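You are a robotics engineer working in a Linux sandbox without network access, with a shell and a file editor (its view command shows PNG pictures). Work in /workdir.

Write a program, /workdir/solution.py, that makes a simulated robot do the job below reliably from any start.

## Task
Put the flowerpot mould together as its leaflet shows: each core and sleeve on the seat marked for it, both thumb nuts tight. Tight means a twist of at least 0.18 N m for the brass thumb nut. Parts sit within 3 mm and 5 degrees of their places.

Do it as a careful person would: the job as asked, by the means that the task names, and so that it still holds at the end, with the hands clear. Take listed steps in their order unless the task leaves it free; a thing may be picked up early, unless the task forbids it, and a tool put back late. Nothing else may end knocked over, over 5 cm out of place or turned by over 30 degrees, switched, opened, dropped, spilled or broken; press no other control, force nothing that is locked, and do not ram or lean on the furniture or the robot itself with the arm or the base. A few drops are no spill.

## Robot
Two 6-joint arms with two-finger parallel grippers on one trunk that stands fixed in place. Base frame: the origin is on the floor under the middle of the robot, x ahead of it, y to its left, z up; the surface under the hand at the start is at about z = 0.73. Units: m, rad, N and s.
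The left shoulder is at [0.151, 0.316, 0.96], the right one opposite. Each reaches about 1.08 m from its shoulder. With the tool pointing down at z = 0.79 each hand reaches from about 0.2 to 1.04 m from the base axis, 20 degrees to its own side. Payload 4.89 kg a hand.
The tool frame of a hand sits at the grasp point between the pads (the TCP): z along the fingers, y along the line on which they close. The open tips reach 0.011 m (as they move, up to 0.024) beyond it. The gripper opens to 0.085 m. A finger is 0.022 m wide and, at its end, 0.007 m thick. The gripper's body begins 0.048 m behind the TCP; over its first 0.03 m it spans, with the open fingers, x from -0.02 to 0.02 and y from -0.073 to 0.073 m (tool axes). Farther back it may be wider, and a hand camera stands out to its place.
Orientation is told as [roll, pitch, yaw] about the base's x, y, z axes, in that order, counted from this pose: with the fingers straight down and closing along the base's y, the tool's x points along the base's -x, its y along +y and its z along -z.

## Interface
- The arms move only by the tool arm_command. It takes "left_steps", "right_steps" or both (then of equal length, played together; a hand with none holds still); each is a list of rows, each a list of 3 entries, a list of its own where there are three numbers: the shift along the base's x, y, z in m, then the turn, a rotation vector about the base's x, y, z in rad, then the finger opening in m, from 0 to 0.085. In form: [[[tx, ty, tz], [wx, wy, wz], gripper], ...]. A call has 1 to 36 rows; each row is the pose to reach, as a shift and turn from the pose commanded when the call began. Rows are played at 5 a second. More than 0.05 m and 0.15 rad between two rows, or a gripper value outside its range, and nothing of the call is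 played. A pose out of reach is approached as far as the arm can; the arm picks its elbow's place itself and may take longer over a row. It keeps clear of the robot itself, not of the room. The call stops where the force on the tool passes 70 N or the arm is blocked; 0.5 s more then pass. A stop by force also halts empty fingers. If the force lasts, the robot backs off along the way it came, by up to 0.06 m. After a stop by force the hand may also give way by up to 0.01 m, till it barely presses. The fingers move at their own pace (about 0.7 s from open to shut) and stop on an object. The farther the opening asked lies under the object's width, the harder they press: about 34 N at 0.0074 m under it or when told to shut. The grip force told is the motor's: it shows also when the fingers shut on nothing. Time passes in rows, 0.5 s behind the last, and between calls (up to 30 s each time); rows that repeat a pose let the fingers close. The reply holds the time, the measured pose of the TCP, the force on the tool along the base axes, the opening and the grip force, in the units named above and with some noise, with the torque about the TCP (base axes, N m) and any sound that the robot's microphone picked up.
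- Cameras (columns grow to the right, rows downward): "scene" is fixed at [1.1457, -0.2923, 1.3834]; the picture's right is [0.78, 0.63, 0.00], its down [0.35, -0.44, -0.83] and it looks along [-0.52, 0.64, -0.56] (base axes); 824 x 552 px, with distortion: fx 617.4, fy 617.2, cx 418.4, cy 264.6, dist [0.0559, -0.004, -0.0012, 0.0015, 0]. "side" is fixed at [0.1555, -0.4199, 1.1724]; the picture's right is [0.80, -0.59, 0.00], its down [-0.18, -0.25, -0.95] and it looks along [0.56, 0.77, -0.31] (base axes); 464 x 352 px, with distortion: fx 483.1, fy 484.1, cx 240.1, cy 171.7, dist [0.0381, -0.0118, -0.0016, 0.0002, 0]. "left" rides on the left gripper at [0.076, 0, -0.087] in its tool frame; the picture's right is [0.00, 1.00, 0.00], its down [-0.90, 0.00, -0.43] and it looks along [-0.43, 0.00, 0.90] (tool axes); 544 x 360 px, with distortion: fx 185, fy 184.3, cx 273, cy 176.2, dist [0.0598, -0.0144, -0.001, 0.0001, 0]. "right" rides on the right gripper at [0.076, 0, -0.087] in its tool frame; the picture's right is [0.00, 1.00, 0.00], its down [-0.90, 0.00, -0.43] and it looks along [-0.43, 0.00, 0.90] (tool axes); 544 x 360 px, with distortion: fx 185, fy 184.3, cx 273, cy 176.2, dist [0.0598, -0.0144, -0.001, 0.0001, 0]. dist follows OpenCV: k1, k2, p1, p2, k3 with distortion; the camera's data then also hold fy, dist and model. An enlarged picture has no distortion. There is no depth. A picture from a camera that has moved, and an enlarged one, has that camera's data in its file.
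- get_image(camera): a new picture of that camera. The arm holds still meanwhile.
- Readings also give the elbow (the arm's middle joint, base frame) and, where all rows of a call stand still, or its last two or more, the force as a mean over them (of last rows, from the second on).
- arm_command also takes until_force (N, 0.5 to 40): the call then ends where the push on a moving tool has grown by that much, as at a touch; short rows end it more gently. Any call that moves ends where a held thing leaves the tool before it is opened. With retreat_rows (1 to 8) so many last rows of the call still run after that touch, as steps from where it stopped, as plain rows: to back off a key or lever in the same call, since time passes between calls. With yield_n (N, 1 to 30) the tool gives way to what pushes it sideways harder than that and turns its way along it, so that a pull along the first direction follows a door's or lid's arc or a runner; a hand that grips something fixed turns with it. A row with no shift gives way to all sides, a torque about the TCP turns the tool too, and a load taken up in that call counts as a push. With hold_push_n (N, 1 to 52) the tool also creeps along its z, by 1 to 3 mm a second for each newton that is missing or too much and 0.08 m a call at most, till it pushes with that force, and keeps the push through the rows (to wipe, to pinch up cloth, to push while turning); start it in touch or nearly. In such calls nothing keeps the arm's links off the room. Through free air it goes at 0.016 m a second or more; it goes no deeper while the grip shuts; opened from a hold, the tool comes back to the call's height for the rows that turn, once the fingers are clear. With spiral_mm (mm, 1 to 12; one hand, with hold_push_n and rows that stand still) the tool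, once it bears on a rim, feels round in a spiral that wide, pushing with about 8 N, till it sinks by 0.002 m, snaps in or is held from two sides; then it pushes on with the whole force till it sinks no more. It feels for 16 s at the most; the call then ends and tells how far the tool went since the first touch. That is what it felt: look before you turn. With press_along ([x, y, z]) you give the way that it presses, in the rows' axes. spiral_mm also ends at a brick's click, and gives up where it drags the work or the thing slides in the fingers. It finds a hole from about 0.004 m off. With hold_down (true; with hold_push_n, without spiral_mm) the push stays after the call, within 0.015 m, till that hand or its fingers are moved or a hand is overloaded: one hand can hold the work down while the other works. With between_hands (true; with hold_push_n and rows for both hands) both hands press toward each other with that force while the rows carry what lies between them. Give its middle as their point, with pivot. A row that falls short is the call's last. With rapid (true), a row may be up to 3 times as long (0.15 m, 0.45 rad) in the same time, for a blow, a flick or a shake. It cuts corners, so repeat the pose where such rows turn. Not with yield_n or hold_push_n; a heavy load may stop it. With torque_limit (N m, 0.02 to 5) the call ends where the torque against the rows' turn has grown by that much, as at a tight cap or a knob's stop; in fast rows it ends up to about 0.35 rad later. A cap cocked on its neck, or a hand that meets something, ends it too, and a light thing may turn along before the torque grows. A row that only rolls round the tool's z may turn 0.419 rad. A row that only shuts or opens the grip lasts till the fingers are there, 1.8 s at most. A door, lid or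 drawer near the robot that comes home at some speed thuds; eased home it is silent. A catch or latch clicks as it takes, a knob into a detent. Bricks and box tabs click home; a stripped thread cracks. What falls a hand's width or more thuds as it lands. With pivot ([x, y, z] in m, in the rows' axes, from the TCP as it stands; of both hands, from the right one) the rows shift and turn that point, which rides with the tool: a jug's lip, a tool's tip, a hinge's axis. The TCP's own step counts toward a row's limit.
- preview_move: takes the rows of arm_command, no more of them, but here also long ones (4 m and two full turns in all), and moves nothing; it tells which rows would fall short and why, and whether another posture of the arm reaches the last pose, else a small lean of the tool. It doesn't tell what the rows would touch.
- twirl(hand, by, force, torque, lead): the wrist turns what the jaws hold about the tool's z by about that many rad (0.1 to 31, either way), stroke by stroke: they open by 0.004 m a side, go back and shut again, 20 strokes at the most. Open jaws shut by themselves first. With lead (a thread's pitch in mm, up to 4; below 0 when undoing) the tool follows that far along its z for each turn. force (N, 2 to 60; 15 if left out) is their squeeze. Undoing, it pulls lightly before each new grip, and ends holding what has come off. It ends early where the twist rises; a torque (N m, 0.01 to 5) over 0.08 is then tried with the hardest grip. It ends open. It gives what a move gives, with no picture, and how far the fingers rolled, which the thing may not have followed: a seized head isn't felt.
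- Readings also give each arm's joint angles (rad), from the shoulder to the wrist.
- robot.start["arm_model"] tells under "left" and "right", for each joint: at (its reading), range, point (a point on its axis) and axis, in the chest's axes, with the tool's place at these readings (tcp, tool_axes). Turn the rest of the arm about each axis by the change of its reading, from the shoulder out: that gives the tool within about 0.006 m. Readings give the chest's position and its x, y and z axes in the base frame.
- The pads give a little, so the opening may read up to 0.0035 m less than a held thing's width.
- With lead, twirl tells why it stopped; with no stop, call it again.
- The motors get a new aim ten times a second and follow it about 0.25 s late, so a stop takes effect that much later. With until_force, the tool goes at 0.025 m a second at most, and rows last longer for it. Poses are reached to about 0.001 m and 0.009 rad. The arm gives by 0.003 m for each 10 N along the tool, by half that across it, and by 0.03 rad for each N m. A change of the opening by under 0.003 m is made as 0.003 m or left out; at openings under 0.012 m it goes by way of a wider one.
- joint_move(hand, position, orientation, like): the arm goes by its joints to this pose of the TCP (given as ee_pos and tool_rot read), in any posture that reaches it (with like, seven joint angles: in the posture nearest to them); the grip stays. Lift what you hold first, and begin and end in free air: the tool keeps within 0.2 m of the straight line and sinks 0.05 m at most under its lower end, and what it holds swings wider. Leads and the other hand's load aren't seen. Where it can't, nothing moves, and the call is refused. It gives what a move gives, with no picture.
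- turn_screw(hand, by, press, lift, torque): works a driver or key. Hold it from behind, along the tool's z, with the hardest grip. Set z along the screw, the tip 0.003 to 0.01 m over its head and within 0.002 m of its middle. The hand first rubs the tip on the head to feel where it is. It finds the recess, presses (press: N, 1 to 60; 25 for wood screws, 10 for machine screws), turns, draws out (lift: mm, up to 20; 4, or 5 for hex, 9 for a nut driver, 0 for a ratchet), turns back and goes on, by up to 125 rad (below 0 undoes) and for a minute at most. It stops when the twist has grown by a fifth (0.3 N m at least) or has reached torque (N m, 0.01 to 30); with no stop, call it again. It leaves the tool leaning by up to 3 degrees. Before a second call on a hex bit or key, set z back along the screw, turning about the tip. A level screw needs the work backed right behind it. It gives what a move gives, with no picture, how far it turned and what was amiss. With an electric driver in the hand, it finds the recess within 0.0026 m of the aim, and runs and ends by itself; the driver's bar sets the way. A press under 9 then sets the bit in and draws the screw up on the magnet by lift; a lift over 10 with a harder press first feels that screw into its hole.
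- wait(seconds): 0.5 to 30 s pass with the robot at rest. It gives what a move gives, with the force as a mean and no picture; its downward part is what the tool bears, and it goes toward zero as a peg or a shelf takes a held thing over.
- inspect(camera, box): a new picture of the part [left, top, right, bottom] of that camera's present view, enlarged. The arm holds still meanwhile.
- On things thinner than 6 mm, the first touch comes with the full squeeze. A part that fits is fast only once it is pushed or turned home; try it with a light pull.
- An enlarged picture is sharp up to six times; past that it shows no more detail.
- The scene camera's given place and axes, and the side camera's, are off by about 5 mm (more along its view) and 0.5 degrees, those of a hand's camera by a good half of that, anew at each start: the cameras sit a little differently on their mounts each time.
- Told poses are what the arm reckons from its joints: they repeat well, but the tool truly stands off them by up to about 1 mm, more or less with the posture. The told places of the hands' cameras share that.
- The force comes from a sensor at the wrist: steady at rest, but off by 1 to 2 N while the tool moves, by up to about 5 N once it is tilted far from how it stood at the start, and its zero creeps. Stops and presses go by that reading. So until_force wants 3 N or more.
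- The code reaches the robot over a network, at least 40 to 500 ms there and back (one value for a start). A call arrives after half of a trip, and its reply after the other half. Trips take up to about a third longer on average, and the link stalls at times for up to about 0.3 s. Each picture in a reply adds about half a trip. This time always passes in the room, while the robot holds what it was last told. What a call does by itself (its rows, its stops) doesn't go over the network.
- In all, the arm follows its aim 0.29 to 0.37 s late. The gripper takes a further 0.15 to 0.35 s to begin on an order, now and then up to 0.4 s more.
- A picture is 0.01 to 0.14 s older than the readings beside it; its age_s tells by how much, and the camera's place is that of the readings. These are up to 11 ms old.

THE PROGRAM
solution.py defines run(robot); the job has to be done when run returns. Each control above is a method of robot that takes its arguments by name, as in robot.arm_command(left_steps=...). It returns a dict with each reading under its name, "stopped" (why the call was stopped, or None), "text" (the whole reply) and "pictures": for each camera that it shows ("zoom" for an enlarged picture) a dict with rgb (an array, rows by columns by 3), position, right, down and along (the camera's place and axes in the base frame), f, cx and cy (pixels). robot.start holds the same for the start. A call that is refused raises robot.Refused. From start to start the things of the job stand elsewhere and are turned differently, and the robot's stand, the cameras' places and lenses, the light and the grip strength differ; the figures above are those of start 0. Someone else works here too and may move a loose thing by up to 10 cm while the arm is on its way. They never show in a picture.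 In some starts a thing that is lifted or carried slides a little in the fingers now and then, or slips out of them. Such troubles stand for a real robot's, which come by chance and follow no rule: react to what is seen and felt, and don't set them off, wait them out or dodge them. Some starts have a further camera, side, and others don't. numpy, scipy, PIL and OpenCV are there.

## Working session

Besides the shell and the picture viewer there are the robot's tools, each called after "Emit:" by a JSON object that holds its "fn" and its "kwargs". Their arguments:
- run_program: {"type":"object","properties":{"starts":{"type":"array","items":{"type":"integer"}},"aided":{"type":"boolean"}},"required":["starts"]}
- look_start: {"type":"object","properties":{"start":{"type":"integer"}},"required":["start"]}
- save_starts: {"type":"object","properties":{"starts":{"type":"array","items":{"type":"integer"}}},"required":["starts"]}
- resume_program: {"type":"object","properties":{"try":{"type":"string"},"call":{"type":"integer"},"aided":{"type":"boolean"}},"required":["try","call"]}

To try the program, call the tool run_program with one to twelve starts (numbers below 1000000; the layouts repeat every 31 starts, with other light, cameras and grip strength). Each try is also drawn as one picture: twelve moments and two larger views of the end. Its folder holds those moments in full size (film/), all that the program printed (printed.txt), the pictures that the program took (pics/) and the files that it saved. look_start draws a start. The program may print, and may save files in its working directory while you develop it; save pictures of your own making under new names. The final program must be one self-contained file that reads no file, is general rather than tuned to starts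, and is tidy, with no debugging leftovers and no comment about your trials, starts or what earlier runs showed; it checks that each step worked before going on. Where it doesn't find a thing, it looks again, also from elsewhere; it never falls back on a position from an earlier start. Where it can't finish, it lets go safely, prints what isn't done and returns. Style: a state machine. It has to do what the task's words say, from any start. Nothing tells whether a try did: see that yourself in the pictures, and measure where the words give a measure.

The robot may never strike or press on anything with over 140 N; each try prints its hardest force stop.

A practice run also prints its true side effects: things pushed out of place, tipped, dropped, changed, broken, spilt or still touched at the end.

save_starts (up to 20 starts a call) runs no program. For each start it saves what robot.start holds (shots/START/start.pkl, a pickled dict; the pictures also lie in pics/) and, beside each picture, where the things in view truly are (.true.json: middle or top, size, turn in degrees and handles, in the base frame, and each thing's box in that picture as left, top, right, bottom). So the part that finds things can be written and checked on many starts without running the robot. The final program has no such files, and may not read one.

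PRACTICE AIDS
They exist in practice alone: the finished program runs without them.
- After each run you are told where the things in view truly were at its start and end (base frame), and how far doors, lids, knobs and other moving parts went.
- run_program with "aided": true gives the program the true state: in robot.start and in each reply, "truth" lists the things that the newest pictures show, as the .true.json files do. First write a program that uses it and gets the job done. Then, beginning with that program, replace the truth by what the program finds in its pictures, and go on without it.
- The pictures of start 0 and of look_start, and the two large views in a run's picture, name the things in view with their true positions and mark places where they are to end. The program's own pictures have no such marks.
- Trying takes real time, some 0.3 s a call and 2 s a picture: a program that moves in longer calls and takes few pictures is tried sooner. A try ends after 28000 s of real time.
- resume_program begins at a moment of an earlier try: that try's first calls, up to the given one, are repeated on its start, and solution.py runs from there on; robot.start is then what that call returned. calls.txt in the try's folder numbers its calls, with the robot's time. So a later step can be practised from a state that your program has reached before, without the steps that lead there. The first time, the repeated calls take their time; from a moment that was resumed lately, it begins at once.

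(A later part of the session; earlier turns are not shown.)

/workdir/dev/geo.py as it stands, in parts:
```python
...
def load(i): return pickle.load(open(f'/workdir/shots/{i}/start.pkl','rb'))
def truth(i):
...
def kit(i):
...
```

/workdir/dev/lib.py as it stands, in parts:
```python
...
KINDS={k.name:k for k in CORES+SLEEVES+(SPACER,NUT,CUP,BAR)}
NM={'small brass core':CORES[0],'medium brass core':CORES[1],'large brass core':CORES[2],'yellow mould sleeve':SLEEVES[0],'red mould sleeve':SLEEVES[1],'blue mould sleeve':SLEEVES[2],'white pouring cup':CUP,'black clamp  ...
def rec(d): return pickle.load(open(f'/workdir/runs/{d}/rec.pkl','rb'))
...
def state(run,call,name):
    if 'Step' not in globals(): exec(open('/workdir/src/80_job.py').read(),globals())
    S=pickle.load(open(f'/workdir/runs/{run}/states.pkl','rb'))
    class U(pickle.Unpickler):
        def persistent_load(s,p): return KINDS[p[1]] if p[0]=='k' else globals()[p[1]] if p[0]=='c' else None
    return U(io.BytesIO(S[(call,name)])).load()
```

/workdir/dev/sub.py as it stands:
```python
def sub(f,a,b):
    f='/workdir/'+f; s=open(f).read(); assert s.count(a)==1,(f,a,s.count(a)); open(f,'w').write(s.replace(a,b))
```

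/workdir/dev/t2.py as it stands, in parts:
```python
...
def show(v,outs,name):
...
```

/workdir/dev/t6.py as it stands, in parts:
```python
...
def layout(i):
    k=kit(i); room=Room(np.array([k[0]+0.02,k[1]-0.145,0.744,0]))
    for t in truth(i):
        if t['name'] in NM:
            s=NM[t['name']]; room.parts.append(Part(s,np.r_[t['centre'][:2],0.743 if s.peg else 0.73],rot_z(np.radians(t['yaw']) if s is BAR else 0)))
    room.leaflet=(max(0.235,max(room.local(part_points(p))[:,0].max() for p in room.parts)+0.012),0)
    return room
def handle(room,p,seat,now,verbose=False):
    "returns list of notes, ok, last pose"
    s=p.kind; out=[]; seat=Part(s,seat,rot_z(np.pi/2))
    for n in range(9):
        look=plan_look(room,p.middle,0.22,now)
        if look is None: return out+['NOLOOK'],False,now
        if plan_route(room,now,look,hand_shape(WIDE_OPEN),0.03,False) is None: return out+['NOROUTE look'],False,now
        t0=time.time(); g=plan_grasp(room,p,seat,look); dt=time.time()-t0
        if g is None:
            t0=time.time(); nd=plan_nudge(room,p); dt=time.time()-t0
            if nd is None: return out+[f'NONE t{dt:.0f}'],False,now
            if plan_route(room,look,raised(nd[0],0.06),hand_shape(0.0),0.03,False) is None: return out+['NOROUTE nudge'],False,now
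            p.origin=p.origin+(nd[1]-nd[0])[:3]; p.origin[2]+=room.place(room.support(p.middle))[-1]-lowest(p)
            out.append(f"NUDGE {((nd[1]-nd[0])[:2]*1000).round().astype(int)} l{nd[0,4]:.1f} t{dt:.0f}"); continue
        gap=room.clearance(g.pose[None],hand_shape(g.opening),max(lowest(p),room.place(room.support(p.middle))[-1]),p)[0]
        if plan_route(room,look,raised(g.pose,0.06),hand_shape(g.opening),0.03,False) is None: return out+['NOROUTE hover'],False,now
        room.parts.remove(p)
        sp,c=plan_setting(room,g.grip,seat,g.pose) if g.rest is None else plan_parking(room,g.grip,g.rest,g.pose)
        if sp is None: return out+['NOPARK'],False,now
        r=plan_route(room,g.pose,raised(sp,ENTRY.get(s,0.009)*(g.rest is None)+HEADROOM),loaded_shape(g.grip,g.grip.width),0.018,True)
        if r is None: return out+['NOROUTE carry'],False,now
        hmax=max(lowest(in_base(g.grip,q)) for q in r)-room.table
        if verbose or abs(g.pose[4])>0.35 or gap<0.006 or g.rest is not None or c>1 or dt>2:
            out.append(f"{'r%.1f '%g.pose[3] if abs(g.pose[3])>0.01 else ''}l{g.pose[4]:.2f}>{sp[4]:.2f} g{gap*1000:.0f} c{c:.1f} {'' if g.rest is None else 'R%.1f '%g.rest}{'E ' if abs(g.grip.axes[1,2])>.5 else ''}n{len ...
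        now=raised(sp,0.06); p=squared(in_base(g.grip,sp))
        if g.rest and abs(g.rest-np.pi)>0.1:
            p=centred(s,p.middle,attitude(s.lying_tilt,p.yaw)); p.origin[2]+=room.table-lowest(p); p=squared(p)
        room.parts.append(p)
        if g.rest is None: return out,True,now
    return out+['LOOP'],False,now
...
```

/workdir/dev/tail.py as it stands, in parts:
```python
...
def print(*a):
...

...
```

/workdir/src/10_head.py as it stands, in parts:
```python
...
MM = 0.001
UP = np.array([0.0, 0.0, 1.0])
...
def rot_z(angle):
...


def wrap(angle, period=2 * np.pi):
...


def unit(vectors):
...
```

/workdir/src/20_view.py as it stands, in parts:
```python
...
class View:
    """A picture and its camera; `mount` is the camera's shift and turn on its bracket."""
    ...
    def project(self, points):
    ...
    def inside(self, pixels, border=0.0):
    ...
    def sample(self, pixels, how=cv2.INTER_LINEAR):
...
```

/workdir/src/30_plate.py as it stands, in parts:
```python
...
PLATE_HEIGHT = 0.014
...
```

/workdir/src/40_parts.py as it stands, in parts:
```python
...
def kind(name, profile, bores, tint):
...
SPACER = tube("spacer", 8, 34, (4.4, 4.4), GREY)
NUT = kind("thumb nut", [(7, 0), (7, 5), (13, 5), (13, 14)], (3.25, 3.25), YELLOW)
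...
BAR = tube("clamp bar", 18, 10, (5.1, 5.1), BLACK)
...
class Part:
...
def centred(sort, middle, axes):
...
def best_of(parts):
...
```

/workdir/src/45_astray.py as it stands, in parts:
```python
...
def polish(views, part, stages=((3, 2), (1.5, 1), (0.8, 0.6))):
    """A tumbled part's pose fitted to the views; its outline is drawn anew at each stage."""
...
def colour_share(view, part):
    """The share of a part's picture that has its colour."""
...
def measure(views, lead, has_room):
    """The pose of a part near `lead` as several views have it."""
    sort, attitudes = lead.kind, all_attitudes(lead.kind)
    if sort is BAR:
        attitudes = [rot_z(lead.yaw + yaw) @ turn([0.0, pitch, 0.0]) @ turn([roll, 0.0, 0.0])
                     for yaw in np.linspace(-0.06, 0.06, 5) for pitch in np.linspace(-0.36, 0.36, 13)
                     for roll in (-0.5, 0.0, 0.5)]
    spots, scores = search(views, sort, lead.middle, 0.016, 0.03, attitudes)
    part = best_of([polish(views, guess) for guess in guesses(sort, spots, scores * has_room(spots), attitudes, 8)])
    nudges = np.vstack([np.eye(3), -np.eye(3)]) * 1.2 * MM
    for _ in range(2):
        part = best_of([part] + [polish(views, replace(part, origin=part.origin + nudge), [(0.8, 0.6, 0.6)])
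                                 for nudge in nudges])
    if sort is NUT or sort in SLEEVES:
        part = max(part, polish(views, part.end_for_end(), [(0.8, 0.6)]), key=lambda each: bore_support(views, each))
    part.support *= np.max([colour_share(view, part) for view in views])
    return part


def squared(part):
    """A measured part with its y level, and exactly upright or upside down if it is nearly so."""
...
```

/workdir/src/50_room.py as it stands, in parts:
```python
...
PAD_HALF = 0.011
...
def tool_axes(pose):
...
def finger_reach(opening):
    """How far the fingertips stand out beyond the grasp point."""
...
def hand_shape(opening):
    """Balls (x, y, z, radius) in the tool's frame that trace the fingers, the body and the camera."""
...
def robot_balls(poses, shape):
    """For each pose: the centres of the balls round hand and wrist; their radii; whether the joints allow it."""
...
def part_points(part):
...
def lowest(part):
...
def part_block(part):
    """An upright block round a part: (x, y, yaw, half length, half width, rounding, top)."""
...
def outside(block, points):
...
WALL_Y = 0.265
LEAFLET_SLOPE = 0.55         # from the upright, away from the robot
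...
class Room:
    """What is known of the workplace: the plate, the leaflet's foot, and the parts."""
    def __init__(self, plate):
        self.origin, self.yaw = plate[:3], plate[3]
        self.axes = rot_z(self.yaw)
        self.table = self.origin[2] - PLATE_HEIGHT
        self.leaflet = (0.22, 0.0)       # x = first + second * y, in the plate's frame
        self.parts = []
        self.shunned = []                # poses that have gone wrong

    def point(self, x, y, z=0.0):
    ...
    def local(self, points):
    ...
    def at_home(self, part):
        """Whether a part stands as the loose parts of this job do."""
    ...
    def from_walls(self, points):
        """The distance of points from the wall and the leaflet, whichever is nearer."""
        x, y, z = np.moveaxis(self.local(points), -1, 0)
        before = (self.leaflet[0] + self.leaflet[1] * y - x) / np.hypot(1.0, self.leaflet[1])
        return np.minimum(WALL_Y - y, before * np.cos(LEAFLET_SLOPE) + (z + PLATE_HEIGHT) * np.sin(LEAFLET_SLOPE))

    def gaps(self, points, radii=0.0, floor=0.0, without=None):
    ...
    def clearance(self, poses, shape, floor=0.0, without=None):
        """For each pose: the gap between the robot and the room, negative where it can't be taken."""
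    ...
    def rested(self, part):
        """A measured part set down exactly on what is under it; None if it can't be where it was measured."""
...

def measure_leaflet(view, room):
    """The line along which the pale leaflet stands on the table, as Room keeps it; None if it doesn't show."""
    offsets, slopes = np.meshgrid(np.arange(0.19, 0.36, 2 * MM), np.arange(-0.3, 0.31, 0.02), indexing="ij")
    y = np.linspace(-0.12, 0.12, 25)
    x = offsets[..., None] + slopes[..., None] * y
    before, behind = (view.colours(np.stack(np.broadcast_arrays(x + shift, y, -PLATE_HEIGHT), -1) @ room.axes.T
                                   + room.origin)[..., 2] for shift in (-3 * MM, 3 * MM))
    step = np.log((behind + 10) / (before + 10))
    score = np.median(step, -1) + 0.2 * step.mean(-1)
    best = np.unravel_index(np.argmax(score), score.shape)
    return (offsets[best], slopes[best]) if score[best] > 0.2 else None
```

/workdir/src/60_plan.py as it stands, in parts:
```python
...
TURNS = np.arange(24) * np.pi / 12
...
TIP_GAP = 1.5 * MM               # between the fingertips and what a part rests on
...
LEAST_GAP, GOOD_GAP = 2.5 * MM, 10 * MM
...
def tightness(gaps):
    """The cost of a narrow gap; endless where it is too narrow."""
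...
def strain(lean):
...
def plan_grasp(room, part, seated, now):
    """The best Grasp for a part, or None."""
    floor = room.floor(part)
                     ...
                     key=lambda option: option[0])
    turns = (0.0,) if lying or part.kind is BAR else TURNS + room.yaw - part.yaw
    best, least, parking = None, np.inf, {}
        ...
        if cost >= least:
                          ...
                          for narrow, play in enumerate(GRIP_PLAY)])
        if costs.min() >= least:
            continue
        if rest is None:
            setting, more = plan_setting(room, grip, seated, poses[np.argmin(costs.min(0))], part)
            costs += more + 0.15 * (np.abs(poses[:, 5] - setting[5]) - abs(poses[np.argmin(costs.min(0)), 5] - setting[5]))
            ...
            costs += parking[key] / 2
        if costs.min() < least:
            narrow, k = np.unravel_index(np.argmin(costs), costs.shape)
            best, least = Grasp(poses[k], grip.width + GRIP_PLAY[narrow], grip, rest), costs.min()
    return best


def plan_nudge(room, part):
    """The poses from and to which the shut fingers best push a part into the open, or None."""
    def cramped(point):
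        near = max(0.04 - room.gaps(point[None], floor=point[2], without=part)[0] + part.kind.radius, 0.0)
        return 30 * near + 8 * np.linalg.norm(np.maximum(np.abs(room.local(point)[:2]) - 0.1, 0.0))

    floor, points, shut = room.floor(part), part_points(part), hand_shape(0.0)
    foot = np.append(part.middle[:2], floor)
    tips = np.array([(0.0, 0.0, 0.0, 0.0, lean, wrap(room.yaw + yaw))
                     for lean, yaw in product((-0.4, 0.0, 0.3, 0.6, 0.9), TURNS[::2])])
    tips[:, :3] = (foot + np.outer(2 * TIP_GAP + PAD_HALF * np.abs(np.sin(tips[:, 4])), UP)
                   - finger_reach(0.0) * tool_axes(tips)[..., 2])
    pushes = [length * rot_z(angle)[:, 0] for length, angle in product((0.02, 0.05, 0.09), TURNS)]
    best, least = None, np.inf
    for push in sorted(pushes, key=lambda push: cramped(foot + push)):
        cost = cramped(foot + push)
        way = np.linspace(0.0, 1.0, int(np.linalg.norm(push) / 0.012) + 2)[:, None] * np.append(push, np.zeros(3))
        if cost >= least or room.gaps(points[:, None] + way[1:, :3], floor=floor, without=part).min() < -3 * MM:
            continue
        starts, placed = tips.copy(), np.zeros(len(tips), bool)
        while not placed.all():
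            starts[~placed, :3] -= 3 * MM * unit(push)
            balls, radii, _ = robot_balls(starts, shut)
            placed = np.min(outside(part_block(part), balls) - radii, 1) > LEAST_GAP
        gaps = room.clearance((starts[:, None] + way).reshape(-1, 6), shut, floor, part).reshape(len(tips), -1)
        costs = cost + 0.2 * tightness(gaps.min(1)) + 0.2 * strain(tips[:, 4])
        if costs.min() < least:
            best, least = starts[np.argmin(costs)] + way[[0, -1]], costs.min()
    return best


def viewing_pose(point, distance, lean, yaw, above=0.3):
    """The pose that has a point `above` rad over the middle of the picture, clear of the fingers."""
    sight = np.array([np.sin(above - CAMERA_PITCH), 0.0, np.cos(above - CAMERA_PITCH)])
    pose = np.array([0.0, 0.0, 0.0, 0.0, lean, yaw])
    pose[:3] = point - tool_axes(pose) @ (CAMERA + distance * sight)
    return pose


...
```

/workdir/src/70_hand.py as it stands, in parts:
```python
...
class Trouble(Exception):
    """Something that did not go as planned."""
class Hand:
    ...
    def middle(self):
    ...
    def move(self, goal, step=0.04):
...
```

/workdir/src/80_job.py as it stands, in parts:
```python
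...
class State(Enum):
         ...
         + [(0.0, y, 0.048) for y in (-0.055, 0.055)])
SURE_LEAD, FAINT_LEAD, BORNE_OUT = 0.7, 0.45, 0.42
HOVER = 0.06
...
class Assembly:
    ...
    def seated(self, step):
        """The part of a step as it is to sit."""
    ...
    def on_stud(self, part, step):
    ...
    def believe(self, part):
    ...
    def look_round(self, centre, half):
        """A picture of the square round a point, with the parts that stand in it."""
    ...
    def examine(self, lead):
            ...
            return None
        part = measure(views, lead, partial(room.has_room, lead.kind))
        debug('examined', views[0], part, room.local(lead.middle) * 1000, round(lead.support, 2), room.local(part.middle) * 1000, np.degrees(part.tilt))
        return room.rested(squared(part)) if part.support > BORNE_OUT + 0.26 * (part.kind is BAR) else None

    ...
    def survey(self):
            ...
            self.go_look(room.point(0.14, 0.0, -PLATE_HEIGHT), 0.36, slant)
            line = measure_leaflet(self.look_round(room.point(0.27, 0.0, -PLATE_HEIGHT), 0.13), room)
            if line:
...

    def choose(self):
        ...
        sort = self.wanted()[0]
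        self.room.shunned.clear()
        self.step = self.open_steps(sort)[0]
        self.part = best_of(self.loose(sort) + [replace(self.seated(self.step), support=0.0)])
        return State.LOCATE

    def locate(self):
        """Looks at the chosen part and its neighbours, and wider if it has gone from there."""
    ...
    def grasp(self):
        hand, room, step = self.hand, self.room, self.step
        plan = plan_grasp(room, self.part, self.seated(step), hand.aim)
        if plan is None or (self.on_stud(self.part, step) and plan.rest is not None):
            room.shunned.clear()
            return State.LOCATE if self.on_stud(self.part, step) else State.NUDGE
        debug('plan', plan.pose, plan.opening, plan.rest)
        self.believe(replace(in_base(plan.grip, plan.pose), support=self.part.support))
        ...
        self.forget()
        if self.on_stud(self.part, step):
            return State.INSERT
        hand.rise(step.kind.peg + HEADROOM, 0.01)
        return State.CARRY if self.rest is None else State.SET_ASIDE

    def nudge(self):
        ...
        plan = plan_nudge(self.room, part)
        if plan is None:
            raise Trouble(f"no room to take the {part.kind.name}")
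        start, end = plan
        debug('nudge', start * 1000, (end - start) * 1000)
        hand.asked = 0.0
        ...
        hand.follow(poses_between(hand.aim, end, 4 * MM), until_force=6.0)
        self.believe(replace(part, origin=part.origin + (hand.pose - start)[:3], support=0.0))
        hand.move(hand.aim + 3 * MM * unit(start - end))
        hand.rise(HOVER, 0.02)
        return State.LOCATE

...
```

View /workdir/dev/m.png

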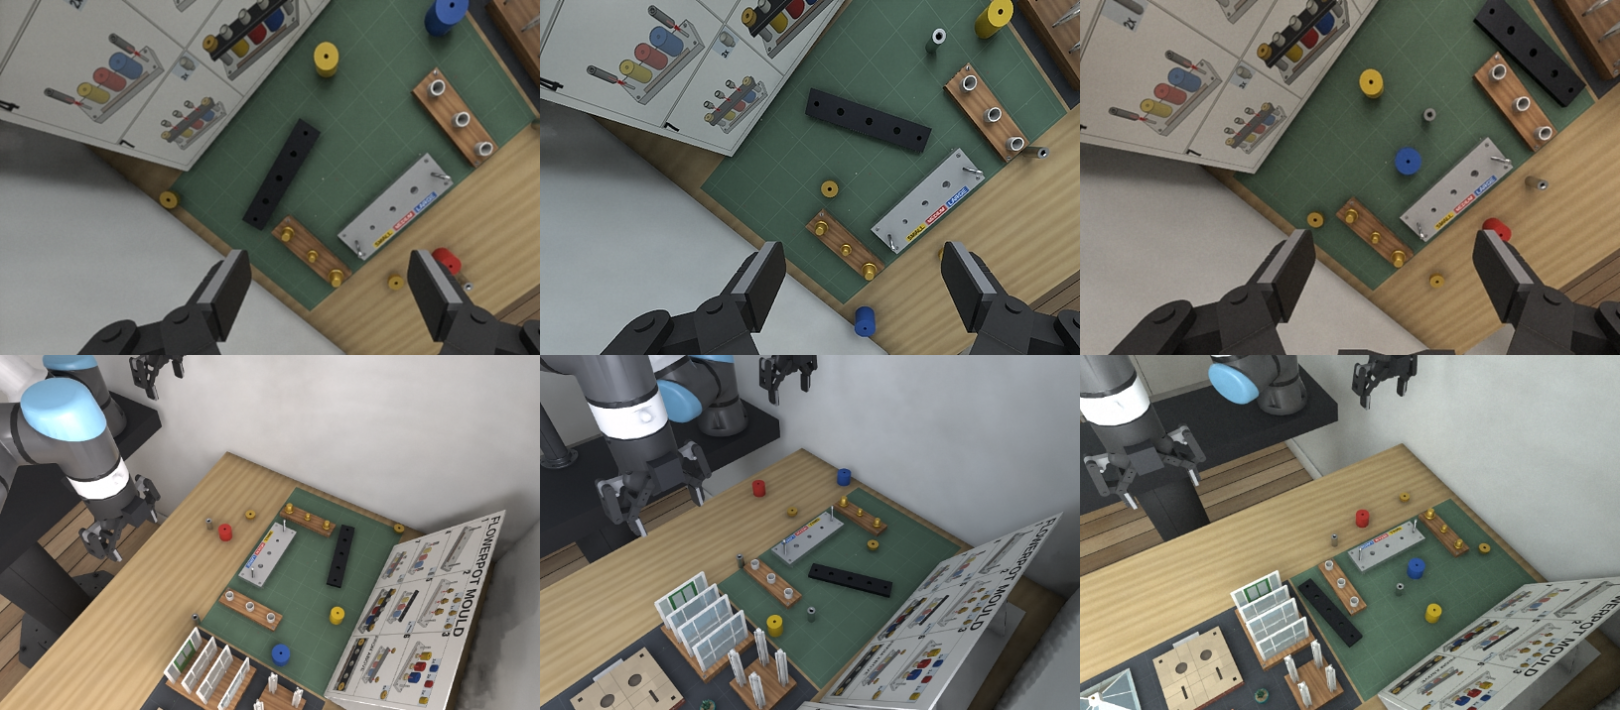

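```bash
cd /workdir/dev; python3 - <<'E'
from sub import sub
sub('src/50_room.py','''        self.leaflet = (0.22, 0.0)       # x = first + second * y, in the plate's frame
''','''        self.leaflet = (0.22, 0.0, WALL_Y)   # its foot in the plate's frame: x = first + second * y, up to y = third
''')
sub('src/50_room.py','''        self.shunned = []                # poses''','''        self.shunned = []                    # poses''')
sub('src/50_room.py','''        before = (self.leaflet[0] + self.leaflet[1] * y - x) / np.hypot(1.0, self.leaflet[1])
        return np.minimum(WALL_Y - y, before * np.cos(LEAFLET_SLOPE) + (z + PLATE_HEIGHT) * np.sin(LEAFLET_SLOPE))
''','''        offset, slope, end = self.leaflet
        before = offset + slope * y - x
        from_face = before * np.cos(LEAFLET_SLOPE) + (z + PLATE_HEIGHT) * np.sin(LEAFLET_SLOPE)
        return np.minimum(WALL_Y - y, np.maximum(from_face, y - slope * before - end))
''')
s=open('/workdir/src/50_room.py').read()
s=s[:s.index('def measure_leaflet')]+'''def measure_leaflet(view, room):
    """The line along which the pale leaflet stands on the table, as Room keeps it; None if it doesn't show."""
    def steps(x, y):
        before, behind = (view.project(np.stack(np.broadcast_arrays(x + shift, y, -PLATE_HEIGHT), -1) @ room.axes.T
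                                       + room.origin) for shift in (-3 * MM, 3 * MM))
        return np.log((view.sample(behind)[..., 2] + 10) / (view.sample(before)[..., 2] + 10)), view.inside(behind)

    offsets, slopes = np.meshgrid(np.arange(0.19, 0.36, 2 * MM), np.arange(-0.3, 0.31, 0.01), indexing="ij")
    y = np.linspace(-0.14, 0.14, 29)
    step, _ = steps(offsets[..., None] + slopes[..., None] * y, y)
    score = np.median(step, -1) + 0.2 * step.mean(-1)
    best = np.unravel_index(np.argmax(score), score.shape)
    if score[best] < 0.2:
        return None
    y = np.arange(0.14, WALL_Y, 2 * MM)
    step, seen = steps(offsets[best] + slopes[best] * y, y)
    end = y[np.argmax(np.cumsum(np.where(seen & (step < 0.25 * score[best]), -1.0, 1.0)))]
    return offsets[best], slopes[best], end + 5 * MM
'''
open('/workdir/src/50_room.py','w').write(s)
sub('src/80_job.py','self.look_round(room.point(0.27, 0.0, -PLATE_HEIGHT), 0.13)','self.look_round(room.point(0.27, 0.06, -PLATE_HEIGHT), 0.2)')
E
cat > t18.py <<'E'
from lib import *
import re
np.set_printoptions(precision=3)
data=[]
for d in sorted(glob.glob('/workdir/runs/01[3-9]_*')):
    run=d.split('/')[-1]
    if not os.path.exists(d+'/states.pkl'): continue
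    log=rec(run); S=pickle.load(open(d+'/states.pkl','rb')); text=open(d+'/log.txt').read()
    c=[k for k in S if k[1]=='SURVEY'][0]; j,h=state(run,*c); k=next(k for k in range(c[0]+1,99) if log[k][0]=='inspect')
    tr=lambda r:(r['truth']['things'] if isinstance(r['truth'],dict) else r['truth'])
    t=next(t for n,kw,r in log if r.get('truth') for t in tr(r) if 'leaflet' in t['name'])
    print(run,np.array(measure_leaflet(View(log[k][2]['pictures']['zoom'],h['mount']),j['room'])),'true end',(j['room'].local(np.array(t['centre']))[1]+0.21-np.sin(np.radians(t['yaw']+90))*0.094).round(3),log[k][1]['box'])
    for m in re.finditer(r'#(\d+) examined s(\S+) \[(.*?)\]',text):
        c=int(m.group(1)); key=max(k for k in S if k[1]=='SEARCH' and k[0]<=c); j,h=state(run,*key)
        pics=[log[k][2]['pictures']['zoom'] for k in range(key[0]+1,c+1) if log[k][0]=='inspect'][-4:]
        sort=j['part'].kind; T=[t for k in range(c-7,c+1) if log[k][2].get('truth') for t in tr(log[k][2]) if NM.get(t['name']) is sort]
        r=j['room']; data.append(dict(run=run,call=c,old=float(m.group(2)),lead=r.point(*np.array(m.group(3).split(),float)*MM),kind=sort.name,pics=pics,mount=h['mount'],truth=T,
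            plate=np.r_[r.origin,r.yaw],parts=[(p.kind.name,p.origin,p.axes) for p in r.parts]))
    del log
pickle.dump(data,open('exam.pkl','wb')); print(len(data))
E
python3 t18.py; ls -la exam.pkl
```

```text
013_start13 [0.288 0.01  0.213] true end 0.205 [0, 0, 455, 301]
013_start2 [0.294 0.    0.269] true end 0.198 [54, 23, 308, 192]
016_start31 [0.268 0.    0.191] true end 0.18 [0, 0, 444, 294]
016_start34 [ 0.272 -0.02   0.213] true end 0.201 [0, 0, 451, 298]
016_start36 [0.256 0.03  0.223] true end 0.213 [0, 0, 477, 316]
016_start50 [0.274 0.06  0.233] true end 0.225 [0, 0, 455, 301]
016_start51 [ 0.274 -0.05   0.169] true end 0.161 [0, 0, 452, 299]
016_start53 [0.264 0.02  0.239] true end 0.225 [0, 0, 464, 307]
016_start56 [ 0.262 -0.06   0.217] true end 0.208 [0, 0, 469, 310]
016_start59 [ 0.278 -0.03   0.233] true end 0.222 [0, 0, 457, 302]
122
-rw-r--r-- 1 agent agent 285828294 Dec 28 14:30 exam.pkl
```

```bash
cd /workdir/dev; cat > t19.py <<'E'
from lib import *
D=pickle.load(open('exam.pkl','rb'))
def setup(d):
    room=Room(d['plate']); room.leaflet=(0.3,0,0.2); room.parts=[Part(KINDS[n],o,a) for n,o,a in d['parts']]
    sort=KINDS[d['kind']]; return room,sort,[View(p,d['mount']) for p in d['pics']],centred(sort,d['lead'],np.eye(3))
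def err(d,part):
    if not d['truth']: return 999,0
    t=min(d['truth'],key=lambda t:np.linalg.norm(t['centre']-part.middle)); tt=t['tilt']; mt=np.degrees(part.tilt)
    return np.linalg.norm(t['centre']-part.middle)*1000, min(abs(tt-mt),abs(180-tt-mt) if part.kind is SPACER else 999)
if __name__=='__main__':
  out={}
  for i in range(int(sys.argv[1]),len(D),2):
    d=D[i]
    if d['run']=='016_start56' and d['call']>170 or d['run']=='016_start50' and d['call']>460: continue
    room,sort,views,lead=setup(d); t0=time.time()
    p=measure(views,lead,partial(room.has_room,sort)); e,de=err(d,p)
    out[i]=(p.origin,p.axes,p.support,e,de,time.time()-t0)
  pickle.dump(out,open(f'ex{sys.argv[1]}.pkl','wb'))
E
cat > t20.py <<'E'
from t19 import *
R={**pickle.load(open('ex0.pkl','rb')),**pickle.load(open('ex1.pkl','rb'))}
rows=[]
for i,(o,a,s,e,de,dt) in sorted(R.items()):
    d=D[i]; room,sort,views,lead=setup(d); p=Part(sort,o,a); good=e<3.5 and de<6
    raw=polish(views,p,[(0.8,0.6)]).support; cs=[colour_share(v,p) for v in views]
    rows.append((good,s,f"{i} {d['run'][-7:]} {sort.name[:7]} s{s:.2f} raw {raw:.2f} col {np.round(cs,1)} e {e:.0f} de {de:.0f} tilt {np.degrees(p.tilt):.0f} rested {room.rested(squared(p)) is not None}"))
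print('TRUE',sum(r[0] for r in rows)); [print(r[2]) for r in sorted(rows) if r[0] and r[1]<0.66]
print('FALSE',sum(not r[0] for r in rows)); [print(r[2]) for r in sorted(rows) if not r[0] and r[1]>0.25]
print(np.mean([r[5] for r in R.values()]))
E
python3 t19.py 0 & python3 t19.py 1; wait; python3 t20.py
```

```text
TRUE 58
64 start50 spacer s0.37 raw 0.78 col [0.3 0.3 0.5 0.2] e 2 de 0 tilt 0 rested True
18 start31 thumb n s0.41 raw 0.40 col [1.  1.  0.9 1. ] e 2 de 1 tilt 179 rested True
25 start31 thumb n s0.42 raw 0.44 col [1.  1.  0.9 1. ] e 2 de 2 tilt 178 rested True
17 start31 thumb n s0.42 raw 0.43 col [1.  1.  0.9 1. ] e 2 de 1 tilt 179 rested True
65 start50 spacer s0.49 raw 0.85 col [0.3 0.3 0.6 0.3] e 2 de 0 tilt 0 rested True
84 start51 thumb n s0.49 raw 0.49 col [1. 1. 1. 1.] e 1 de 1 tilt 179 rested True
67 start50 spacer s0.57 raw 0.81 col [0.4 0.3 0.3 0.7] e 2 de 0 tilt 0 rested True
59 start36 thumb n s0.62 raw 0.59 col [1. 1. 1. 1.] e 1 de 0 tilt 0 rested True
44 start36 large c s0.62 raw 0.61 col [1. 1. 1. 1.] e 1 de 1 tilt 105 rested True
50 start36 small c s0.65 raw 0.67 col [1. 1. 1. 1.] e 1 de 1 tilt 1 rested True
FALSE 40
57 start36 clamp b s0.26 raw 0.25 col [1.  0.9 0.6 1. ] e 39 de 37 tilt 37 rested True
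83 start51 thumb n s0.26 raw 0.35 col [0.  0.3 0.7 0. ] e 97 de 90 tilt 90 rested True
68 start50 spacer s0.27 raw 0.28 col [1.  0.6 0.6 0.6] e 22 de 53 tilt 87 rested True
56 start36 clamp b s0.29 raw 0.29 col [0.8 0.8 1.  0.7] e 56 de 14 tilt 14 rested True
119 start59 spacer s0.32 raw 0.31 col [1.  0.8 1.  1. ] e 65 de 0 tilt 90 rested True
8 start31 large c s0.32 raw 0.32 col [0.9 0.8 0.6 0.9] e 6 de 74 tilt 32 rested True
51 start36 spacer s0.37 raw 0.39 col [0.5 0.2 0.9 0. ] e 62 de 75 tilt 15 rested True
53 start36 spacer s0.37 raw 0.40 col [0.9 0.2 1.  0.7] e 122 de 88 tilt 2 rested True
97 start56 small c s0.40 raw 0.36 col [1.  1.  0.9 1. ] e 8 de 89 tilt 18 rested True
69 start50 spacer s0.40 raw 0.40 col [1.  0.9 1.  1. ] e 33 de 55 tilt 91 rested True
94 start56 small c s0.44 raw 0.38 col [0.7 1.  1.  0.8] e 10 de 86 tilt 21 rested True
71 start50 spacer s0.50 raw 0.49 col [1.  0.9 1.  1. ] e 5 de 11 tilt 44 rested True
118 start59 spacer s0.53 raw 0.84 col [0.6 0.4 0.3 0.3] e 999 de 0 tilt 0 rested True
39 start34 pouring s0.69 raw 0.69 col [1. 1. 1. 1.] e 9 de 180 tilt 180 rested False
38 start34 pouring s0.70 raw 0.69 col [1. 1. 1. 1.] e 9 de 179 tilt 179 rested False
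37 start34 pouring s0.77 raw 0.78 col [1. 1. 1. 1.] e 9 de 180 tilt 180 rested False
1.9437540453307482
```

```bash
cd /workdir/dev; python3 - <<'E'
from sub import sub
sub('src/45_astray.py','''    part.support *= np.max([colour_share(view, part) for view in views])
''','''    enough = 0.4 if sort is SPACER else 1.0       # steel mirrors what is round it
    part.support *= min(max(colour_share(view, part) for view in views) / enough, 1.0)
''')
sub('src/80_job.py','''        part = measure(views, lead, partial(room.has_room, lead.kind))
''','''        has_room = partial(room.has_room, lead.kind)
        part = measure(views, lead, has_room)
        part = best_of([part, measure(views, part, has_room)])
''')
sub('src/80_job.py','part.support > BORNE_OUT + 0.26 * (part.kind is BAR) else None','part.support > {NUT: 0.33, BAR: 0.68}.get(part.kind, BORNE_OUT) else None')
sub('src/80_job.py','SURE_LEAD, FAINT_LEAD, BORNE_OUT = 0.7, 0.45, 0.42','SURE_LEAD, FAINT_LEAD, BORNE_OUT = 0.7, 0.45, 0.48')
sub('src/60_plan.py','''        if costs.min() >= least:
            continue
        if rest is None:
''','''        if costs.min() < least:
            costs[:, room.clearance(poses, hand_shape(grip.width), floor, part) < 0.5 * MM] = np.inf
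        if costs.min() >= least:
            continue
        if rest is None:
''')
s=open('/workdir/src/60_plan.py').read()
a,b=s.index('def plan_nudge'),s.index('def viewing_pose')
s=s[:a]+'''def plan_nudge(room, part):
    """The poses from and to which the shut fingers best push a part into the open, or None."""
    def cramped(push):
        point = foot + push
        near = 0.04 + part.kind.radius - room.gaps(point[None], floor=floor, without=part)[0]
        return 30 * max(near, 0.0) + 8 * np.linalg.norm(np.maximum(np.abs(room.local(point)[:2]) - 0.1, 0.0))

    floor, points, shut = room.floor(part), part_points(part), hand_shape(0.0)
    foot = np.append(part.middle[:2], floor)
    aside, lean, yaw = np.array(list(product((0.0, -4 * MM, 4 * MM), (-0.4, 0.0, 0.3, 0.6, 0.9), TURNS[::2]))).T
    tips = np.column_stack([np.zeros((len(yaw), 4)), lean, wrap(room.yaw + yaw)])
    tips[:, :3] = (foot + np.outer(2 * TIP_GAP + PAD_HALF * np.abs(np.sin(lean)), UP)
                   - finger_reach(0.0) * tool_axes(tips)[..., 2])
    pushes = [length * rot_z(room.yaw + angle)[:, 0] for length, angle in product((0.02, 0.05, 0.09), TURNS)]
    best, least = None, np.inf
    for push in sorted(pushes, key=cramped):
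        swept = points[:, None] + np.linspace(0.2, 1.0, 8)[:, None] * push
        if cramped(push) >= least or room.gaps(swept, floor=floor, without=part).min() < -3 * MM:
            continue
        starts = tips + np.outer(aside, np.append(np.cross(UP, unit(push)), np.zeros(3)))
        ends = starts + np.append(push - (part.kind.radius + 7 * MM) * unit(push), np.zeros(3))
        close = np.ones(len(tips), bool)
        while close.any():
            starts[close, :3] -= 3 * MM * unit(push)
            balls, radii, _ = robot_balls(starts[close], shut)
            close[close] = np.min(outside(part_block(part), balls) - radii, 1) < LEAST_GAP
        costs = cramped(push) + 0.2 * strain(lean) + 30 * np.abs(aside)
        for share in (0.0, 1.0, 0.5, 0.25, 0.75, 0.125, 0.375, 0.625, 0.875):
            fit_so_far = costs < least
            if fit_so_far.any():
                gaps = room.clearance((starts + share * (ends - starts))[fit_so_far], shut, floor, part)
                costs[fit_so_far] += 0.05 * tightness(gaps + 1.5 * MM)
        if costs.min() < least:
            best, least = (starts[np.argmin(costs)], ends[np.argmin(costs)]), costs.min()
    return best


'''+s[b:]
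open('/workdir/src/60_plan.py','w').write(s)
sub('src/80_job.py','''        plan = plan_grasp(room, self.part, self.seated(step), hand.aim)
        if plan is None or (self.on_stud(self.part, step) and plan.rest is not None):
            room.shunned.clear()
            return State.LOCATE if self.on_stud(self.part, step) else State.NUDGE
''','''        on_stud, pegged = self.on_stud(self.part, step), lowest(self.part) < room.floor(self.part) - 5 * MM
        if len(room.shunned) % 3 == 2 and not (on_stud or room.at_home(self.part)):
            return State.NUDGE               # two ways of taking it have failed
        plan = plan_grasp(room, self.part, self.seated(step), hand.aim)
        if plan is None and not (on_stud or pegged):
            return State.NUDGE
        if plan is None or (on_stud and plan.rest is not None):
            room.shunned.clear()
            raise Trouble(f"no room to take the {step.kind.name}")
''')
sub('src/80_job.py','''        if self.on_stud(self.part, step):
            return State.INSERT
''','''        if on_stud:
            return State.INSERT
''')
sub('src/80_job.py','''        if plan is None:
            raise Trouble(f"no room to take the {part.kind.name}")
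''','''        if plan is None:
            self.room.shunned.clear()
            raise Trouble(f"no room to push the {part.kind.name}")
''')
sub('src/80_job.py','''        self.believe(replace(part, origin=part.origin + (hand.pose - start)[:3], support=0.0))
        hand.move(hand.aim + 3 * MM * unit(start - end))
''','''        self.room.shunned.clear()
        ahead = unit(end - start)
        pushed = (hand.pose - start) @ ahead - (part.middle - start[:3]) @ ahead[:3] + part.kind.radius + 0.01
        self.believe(replace(part, origin=part.origin + max(pushed, 0.0) * ahead[:3], support=0.0))
        hand.move(hand.aim - 3 * MM * ahead)
''')
sub('dev/t6.py','''    room.leaflet=(max(0.235,max(room.local(part_points(p))[:,0].max() for p in room.parts)+0.012),0)
''','''    t=next(t for t in truth(i) if 'leaflet' in t['name']); c=room.local(np.array(t['centre'])); sl=-np.radians(t['yaw']+90)
    room.leaflet=(c[0]-0.096-sl*c[1],sl,c[1]+0.221+sl*0.094)
''')
sub('dev/t6.py','p.origin=p.origin+(nd[1]-nd[0])[:3];','d=unit(nd[1]-nd[0])[:3]; p.origin=p.origin+d*((nd[1][:3]+finger_reach(0.0)*tool_axes(nd[1])[:,2]-p.middle)@d+s.radius+0.009);')
sub('dev/t19.py','p=measure(views,lead,partial(room.has_room,sort));','p=measure(views,lead,partial(room.has_room,sort)); p=best_of([p,measure(views,p,partial(room.has_room,sort))]);')
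E
cat > t17.py <<'E'
from lib import *
np.set_printoptions(precision=3)
for run,c,st in (('016_start56',113,'NUDGE'),('016_start56',320,'NUDGE'),('016_start50',413,'GRASP'),('016_start31',683,'NUDGE')):
    j,h=state(run,c,st); room,p=j['room'],j['part']; room.leaflet=(*room.leaflet[:2],0.191); room.shunned=[]
    t0=time.time(); g=plan_grasp(room,p,Part(p.kind,room.point(*j['step'].seat),rot_z(np.pi/2)),h['aim']); t1=time.time(); n=plan_nudge(room,p)
    print(run,room.local(p.middle),g and (g.pose,g.opening,g.rest),round(t1-t0),'| nudge',n and (n[0],(n[1]-n[0])[:2]),round(time.time()-t1))
E
python3 t17.py; python3 t19.py 0 & python3 t19.py 1; wait; python3 t20.py
```

```text
016_start56 [ 0.025  0.105 -0.005] None 11 | nudge (array([0.711, 0.509, 0.757, 0.   , 0.   , 1.571]), array([-0.113, -0.   ])) 1
016_start56 [ 0.016  0.104 -0.005] None 12 | nudge (array([0.705, 0.509, 0.757, 0.   , 0.   , 1.571]), array([-0.116, -0.   ])) 1
016_start50 [ 0.011 -0.075  0.019] (array([ 0.512,  0.277,  0.782,  0.   ,  0.   , -0.924]), 0.032, None) 3 | nudge (array([ 0.545,  0.294,  0.771,  0.   ,  0.9  , -0.523]), array([-0.032, -0.056])) 4
016_start31 [ 0.258  0.236 -0.007] None 1 | nudge (array([ 0.933,  0.511,  0.756,  0.   ,  0.9  , -2.093]), array([0.015, 0.015])) 3
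TRUE 66
25 start31 thumb n s0.42 raw 0.44 col [1.  1.  0.9 1. ] e 2 de 2 tilt 178 rested True
17 start31 thumb n s0.42 raw 0.43 col [1.  1.  0.9 1. ] e 2 de 1 tilt 179 rested True
18 start31 thumb n s0.43 raw 0.40 col [1.  1.  0.9 1. ] e 2 de 1 tilt 179 rested True
58 start36 thumb n s0.44 raw 0.44 col [1. 1. 1. 1.] e 3 de 1 tilt 1 rested True
84 start51 thumb n s0.51 raw 0.48 col [1. 1. 1. 1.] e 1 de 1 tilt 179 rested True
59 start36 thumb n s0.62 raw 0.58 col [1. 1. 1. 1.] e 1 de 1 tilt 1 rested True
44 start36 large c s0.62 raw 0.61 col [1. 1. 1. 1.] e 1 de 1 tilt 105 rested True
50 start36 small c s0.65 raw 0.68 col [1. 1. 1. 1.] e 1 de 0 tilt 0 rested True
FALSE 32
88 start53 medium  s0.26 raw 0.33 col [0.  0.  0.7 0. ] e 43 de 28 tilt 135 rested False
57 start36 clamp b s0.26 raw 0.25 col [1.  0.9 0.6 1. ] e 39 de 37 tilt 37 rested True
83 start51 thumb n s0.26 raw 0.35 col [0.  0.3 0.7 0. ] e 97 de 90 tilt 90 rested True
22 start31 thumb n s0.27 raw 0.24 col [1.  0.3 0.  0. ] e 85 de 38 tilt 142 rested False
20 start31 thumb n s0.29 raw 0.32 col [0.6 0.5 0.9 0.5] e 58 de 88 tilt 92 rested True
56 start36 clamp b s0.29 raw 0.29 col [0.8 0.8 1.  0.7] e 56 de 14 tilt 14 rested True
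119 start59 spacer s0.32 raw 0.31 col [1.  0.8 1.  1. ] e 65 de 0 tilt 90 rested True
86 start53 large c s0.32 raw 0.34 col [0.9 1.  0.9 1. ] e 5 de 20 tilt 20 rested True
21 start31 thumb n s0.33 raw 0.32 col [0.5 0.6 1.  0.2] e 64 de 93 tilt 87 rested False
53 start36 spacer s0.37 raw 0.35 col [1. 1. 1. 1.] e 120 de 24 tilt 66 rested False
66 start50 spacer s0.37 raw 0.35 col [0.8 0.2 0.2 0.3] e 7 de 26 tilt 26 rested True
69 start50 spacer s0.40 raw 0.40 col [1.  0.9 1.  1. ] e 33 de 55 tilt 91 rested True
51 start36 spacer s0.41 raw 0.39 col [0.5 0.2 0.9 0. ] e 62 de 75 tilt 15 rested True
52 start36 spacer s0.42 raw 0.44 col [0.1 0.1 0.5 0.6] e 96 de 5 tilt 95 rested False
39 start34 pouring s0.69 raw 0.69 col [1. 1. 1. 1.] e 9 de 180 tilt 180 rested False
38 start34 pouring s0.70 raw 0.69 col [1. 1. 1. 1.] e 9 de 179 tilt 179 rested False
37 start34 pouring s0.77 raw 0.78 col [1. 1. 1. 1.] e 9 de 180 tilt 180 rested False
118 start59 spacer s0.87 raw 0.85 col [0.6 0.4 0.3 0.3] e 999 de 0 tilt 0 rested True
3.988382573030433
```

```bash
cd /workdir/dev; python3 - <<'E'
from sub import sub
sub('src/60_plan.py','floor, part) < 0.5 * MM] = np.inf','floor, part) < LEAST_GAP] = np.inf')
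sub('src/80_job.py','{NUT: 0.33, BAR: 0.68}','{NUT: 0.37, BAR: 0.68}')
sub('src/80_job.py','0.7, 0.45, 0.48','0.7, 0.45, 0.5')
E
cat > t17.py <<'E'
from lib import *
np.set_printoptions(precision=3)
j,h=state('016_start50',413,'GRASP'); room,p=j['room'],j['part']
g=plan_grasp(room,p,Part(p.kind,room.point(*j['step'].seat),rot_z(np.pi/2)),h['aim']); print(g and (g.pose,g.opening,g.rest))
j,h=state('016_start31',683,'NUDGE'); room,p=j['room'],j['part']; room.leaflet=(*room.leaflet[:2],0.191)
for lean in (0.6,0.7,0.84,0.92,1.0,1.09):
    poses=np.array([np.r_[p.origin+0.008*UP,0,lean,y] for y in np.arange(-2.45,-1.4,0.13)]); poses[:,:3]-=0.017*tool_axes(poses)[:,:,2]-0.004*UP;sh=hand_shape(0.035); pts,rad,ok=robot_balls(poses,sh); g=room.gaps(pts,rad,0.73,p)
    print(lean,[(round(poses[k,5],2),round(g[k].min()*1000),(room.local(pts[k,g[k].argmin()])*1000).round().astype(int).tolist(),int(ok[k])) for k in range(len(poses)) if g[k].min()>-0.008])
E
python3 t17.py | sed 's/np.float64//g'; grep -A12 "LOCATE thumb" ../runs/011_start0/log.txt | grep -E "plan|\*\*|gripped"; grep -n -i "leaflet" src_v1/*.py | head; python3 t6.py 0 | tr ';' '\n' | grep thumb
```

```text
src_v1/10_head.py:3:The leaflet's order is kept: cores, sleeves, spacers, clamp bar, thumb nuts, pouring cups.
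src_v1/50_room.py:111:LEAFLET_SLOPE = 0.55         # from the upright, away from the robot
src_v1/50_room.py:115:    """What is known of the workplace: the plate, the leaflet's foot, and the parts."""
src_v1/50_room.py:121:        self.leaflet = (0.22, 0.0)       # x = first + second * y, in the plate's frame
src_v1/50_room.py:138:        All but the wall and the leaflet count as larger by `headroom`.
src_v1/50_room.py:141:        before = (self.leaflet[0] + self.leaflet[1] * y - x) / np.hypot(1.0, self.leaflet[1])
src_v1/50_room.py:142:        least = np.minimum(WALL_Y - y, before * np.cos(LEAFLET_SLOPE) + (z + PLATE_HEIGHT) * np.sin(LEAFLET_SLOPE))
src_v1/50_room.py:158:def measure_leaflet(view, room):
src_v1/50_room.py:159:    """The line along which the pale leaflet stands on the table, as Room keeps it; None if it doesn't show."""
src_v1/80_job.py:15:def leaflet_steps():Traceback (most recent call last):
  File "/workdir/dev/t17.py", line 4, in <module>
    g=plan_grasp(room,p,Part(p.kind,room.point(*j['step'].seat),rot_z(np.pi/2)),h['aim']); print(g and (g.pose,g.opening,g.rest))
  File "<string>", line 1083, in plan_grasp
  File "<string>", line 869, in clearance
  File "<string>", line 858, in gaps
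  File "<string>", line 851, in from_walls
ValueError: not enough values to unpack (expected 3, got 2)
Traceback (most recent call last):
  File "/workdir/dev/t6.py", line 46, in <module>
    room=layout(i); loose=list(room.parts); now=np.array([0.6,0.3,0.9,0,0,0]); res=[]; t0=time.time()
  File "/workdir/dev/t6.py", line 11, in layout
    t=next(t for t in truth(i) if 'leaflet' in t['name']); c=room.local(np.array(t['centre'])); sl=-np.radians(t['yaw']+90)
StopIteration
```

```bash
cd /workdir/dev; sed -i "s/^g=plan_grasp(room,p,Part/room.leaflet=(*room.leaflet[:2],0.22); g=plan_grasp(room,p,Part/" t17.py; python3 t17.py | sed 's/np.float64//g'; grep -E "LOCATE|\*\*" ../runs/011_start0/log.txt | tail -12 | cut -c1-150; python3 - <<'E'
from geo import *
print([i for i in range(31) if not any('leaflet' in t['name'] for t in truth(i))])
print([(i,t['centre'],t['yaw']) for i in range(31) for t in truth(i) if 'leaflet' in t['name']][:3])
E
```

```text
None
0.6 []
0.7 [((-2.06), -7, [71, 222, 152], 1), ((-1.93), -4, [293, 183, 19], 1), ((-1.8), -8, [301, 183, 24], 1)]
0.84 [((-2.19), -1, [67, 69, 111], 1), ((-2.06), -3, [285, 188, 7], 1), ((-1.93), -6, [292, 181, 14], 1)]
0.92 [((-2.06), -4, [285, 187, 5], 1), ((-1.93), -7, [292, 180, 11], 1)]
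1.0 [((-2.06), -5, [285, 181, 5], 1)]
1.09 [((-2.06), -6, [285, 181, 2], 1)]
296 #200 > LOCATE blue sleeve
344 #228 > LOCATE spacer
378 #250 > LOCATE spacer
402 #265 ** CARRY: stopped in row 3 (left hand): the held thing left the tool; the commanded pose is now the measured one
406 #268 > LOCATE spacer
509 #364 ** not done: spacer on the right stud
509 #364 ** not done: clamp bar on the studs
509 #364 ** not done: thumb nut on the left stud
509 #364 ** not done: thumb nut on the right stud
509 #364 ** not done: pouring cup on the small sleeve's hole
509 #364 ** not done: pouring cup on the medium sleeve's hole
509 #364 ** not done: pouring cup on the large sleeve's hole
[0, 1, 2, 3, 4, 5, 6, 7, 8, 9, 10, 11, 12, 13, 14, 15, 16, 17, 18, 19, 20, 21, 22, 23, 24, 25, 26, 27, 28, 29, 30]
[]
```

```bash
cd /workdir/dev; python3 - <<'E'
from sub import sub
sub('src/50_room.py','return offsets[best], slopes[best], end + 5 * MM','return offsets[best], slopes[best], end')
sub('src/60_plan.py','else TURNS + room.yaw - part.yaw','else np.append(TURNS, TURNS + TURNS[1] / 2) + room.yaw - part.yaw')
sub('src/60_plan.py','''    best, least = None, np.inf
    for push in sorted(pushes, key=cramped):''','''    best, least = None, cramped(0 * UP) + 0.8
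    for push in sorted(pushes, key=cramped):''')
sub('dev/t6.py','''    t=next(t for t in truth(i) if 'leaflet' in t['name']); c=room.local(np.array(t['centre'])); sl=-np.radians(t['yaw']+90)
    room.leaflet=(c[0]-0.096-sl*c[1],sl,c[1]+0.221+sl*0.094)
''','''    room.leaflet=pickle.load(open('leaf.pkl','rb'))[i]
''')
E
cat > t21.py <<'E'
from lib import *
from geo import load,kit
L={}
for i in range(31):
    k=kit(i); room=Room(np.array([k[0]+0.02,k[1]-0.145,0.744,0])); P=load(i)['pictures']
    r=[measure_leaflet(View(P[c]),room) if c in P else None for c in ('scene','side','right')]
    print(i,*[None if x is None else (np.array(x)*1000).round().astype(int) for x in r],end=' | ' if i%2==0 else '\n')
    L[i]=r[0]
pickle.dump(L,open('leaf.pkl','wb'))
E
python3 t21.py
```

```text
0 [274  20 140] [270   0 194] None | 1 [284 -90 232] [264 -90 236] [272 -90 238]
2 [284 -10 200] [304   0 216] [294   0 264] | 3 [262 -30 208] [262 -30 220] None
4 [288  50 140] [274   0 238] [280  30 230] | 5 [266  50 140] [262  20 234] [252  20 214]
6 [288   0 140] [262 -30 214] [268 -20 230] | 7 [262  70 242] [208 -20 140] [196   0 264]
8 [298  40 140] [200  90 140] [278  10 140] | 9 [302  20 140] [292  20 184] [282  30 176]
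10 [ 236 -110  180] [ 244 -100  166] [250 -70 142] | 11 [292  70 140] [288  40 192] [278  30 188]
12 [304  50 140] [212 -60 156] [214 -50 152] | 13 [280  20 218] [286  20 228] [288  10 222]
14 [274 -50 190] [284 -60 186] [282 -50 188] | 15 [286  60 140] [270  40 200] None
16 [266   0 140] [244 -30 200] [248 -10 206] | 17 [264  40 230] [252  40 246] [246  30 232]
18 [264 100 204] [250 130 140] [254  90 212] | 19 [294  80 140] [352  80 140] [286  90 254]
20 [302   0 140] [282 -40 182] [272 -60 160] | 21 [ 270 -100  202] [ 264 -100  192] [ 262 -110  184]
22 [288  30 140] [266  20 238] [262  10 226] | 23 [260  30 188] [274  20 200] [256  20 174]
24 [282   0 184] [206 240 162] None | 25 [294 -50 140] [260  60 140] None
26 [250 -10 190] [266   0 192] [256 -20 170] | 27 [214  70 180] [206  70 186] [214  70 180]
28 [318  30 140] [ 206 -170  204] [ 212 -130  140] | 29 [318  40 140] [276   0 186] [278  10 192]
30 [272 -80 212] [310 -60 162] [282 -60 140] | 
```

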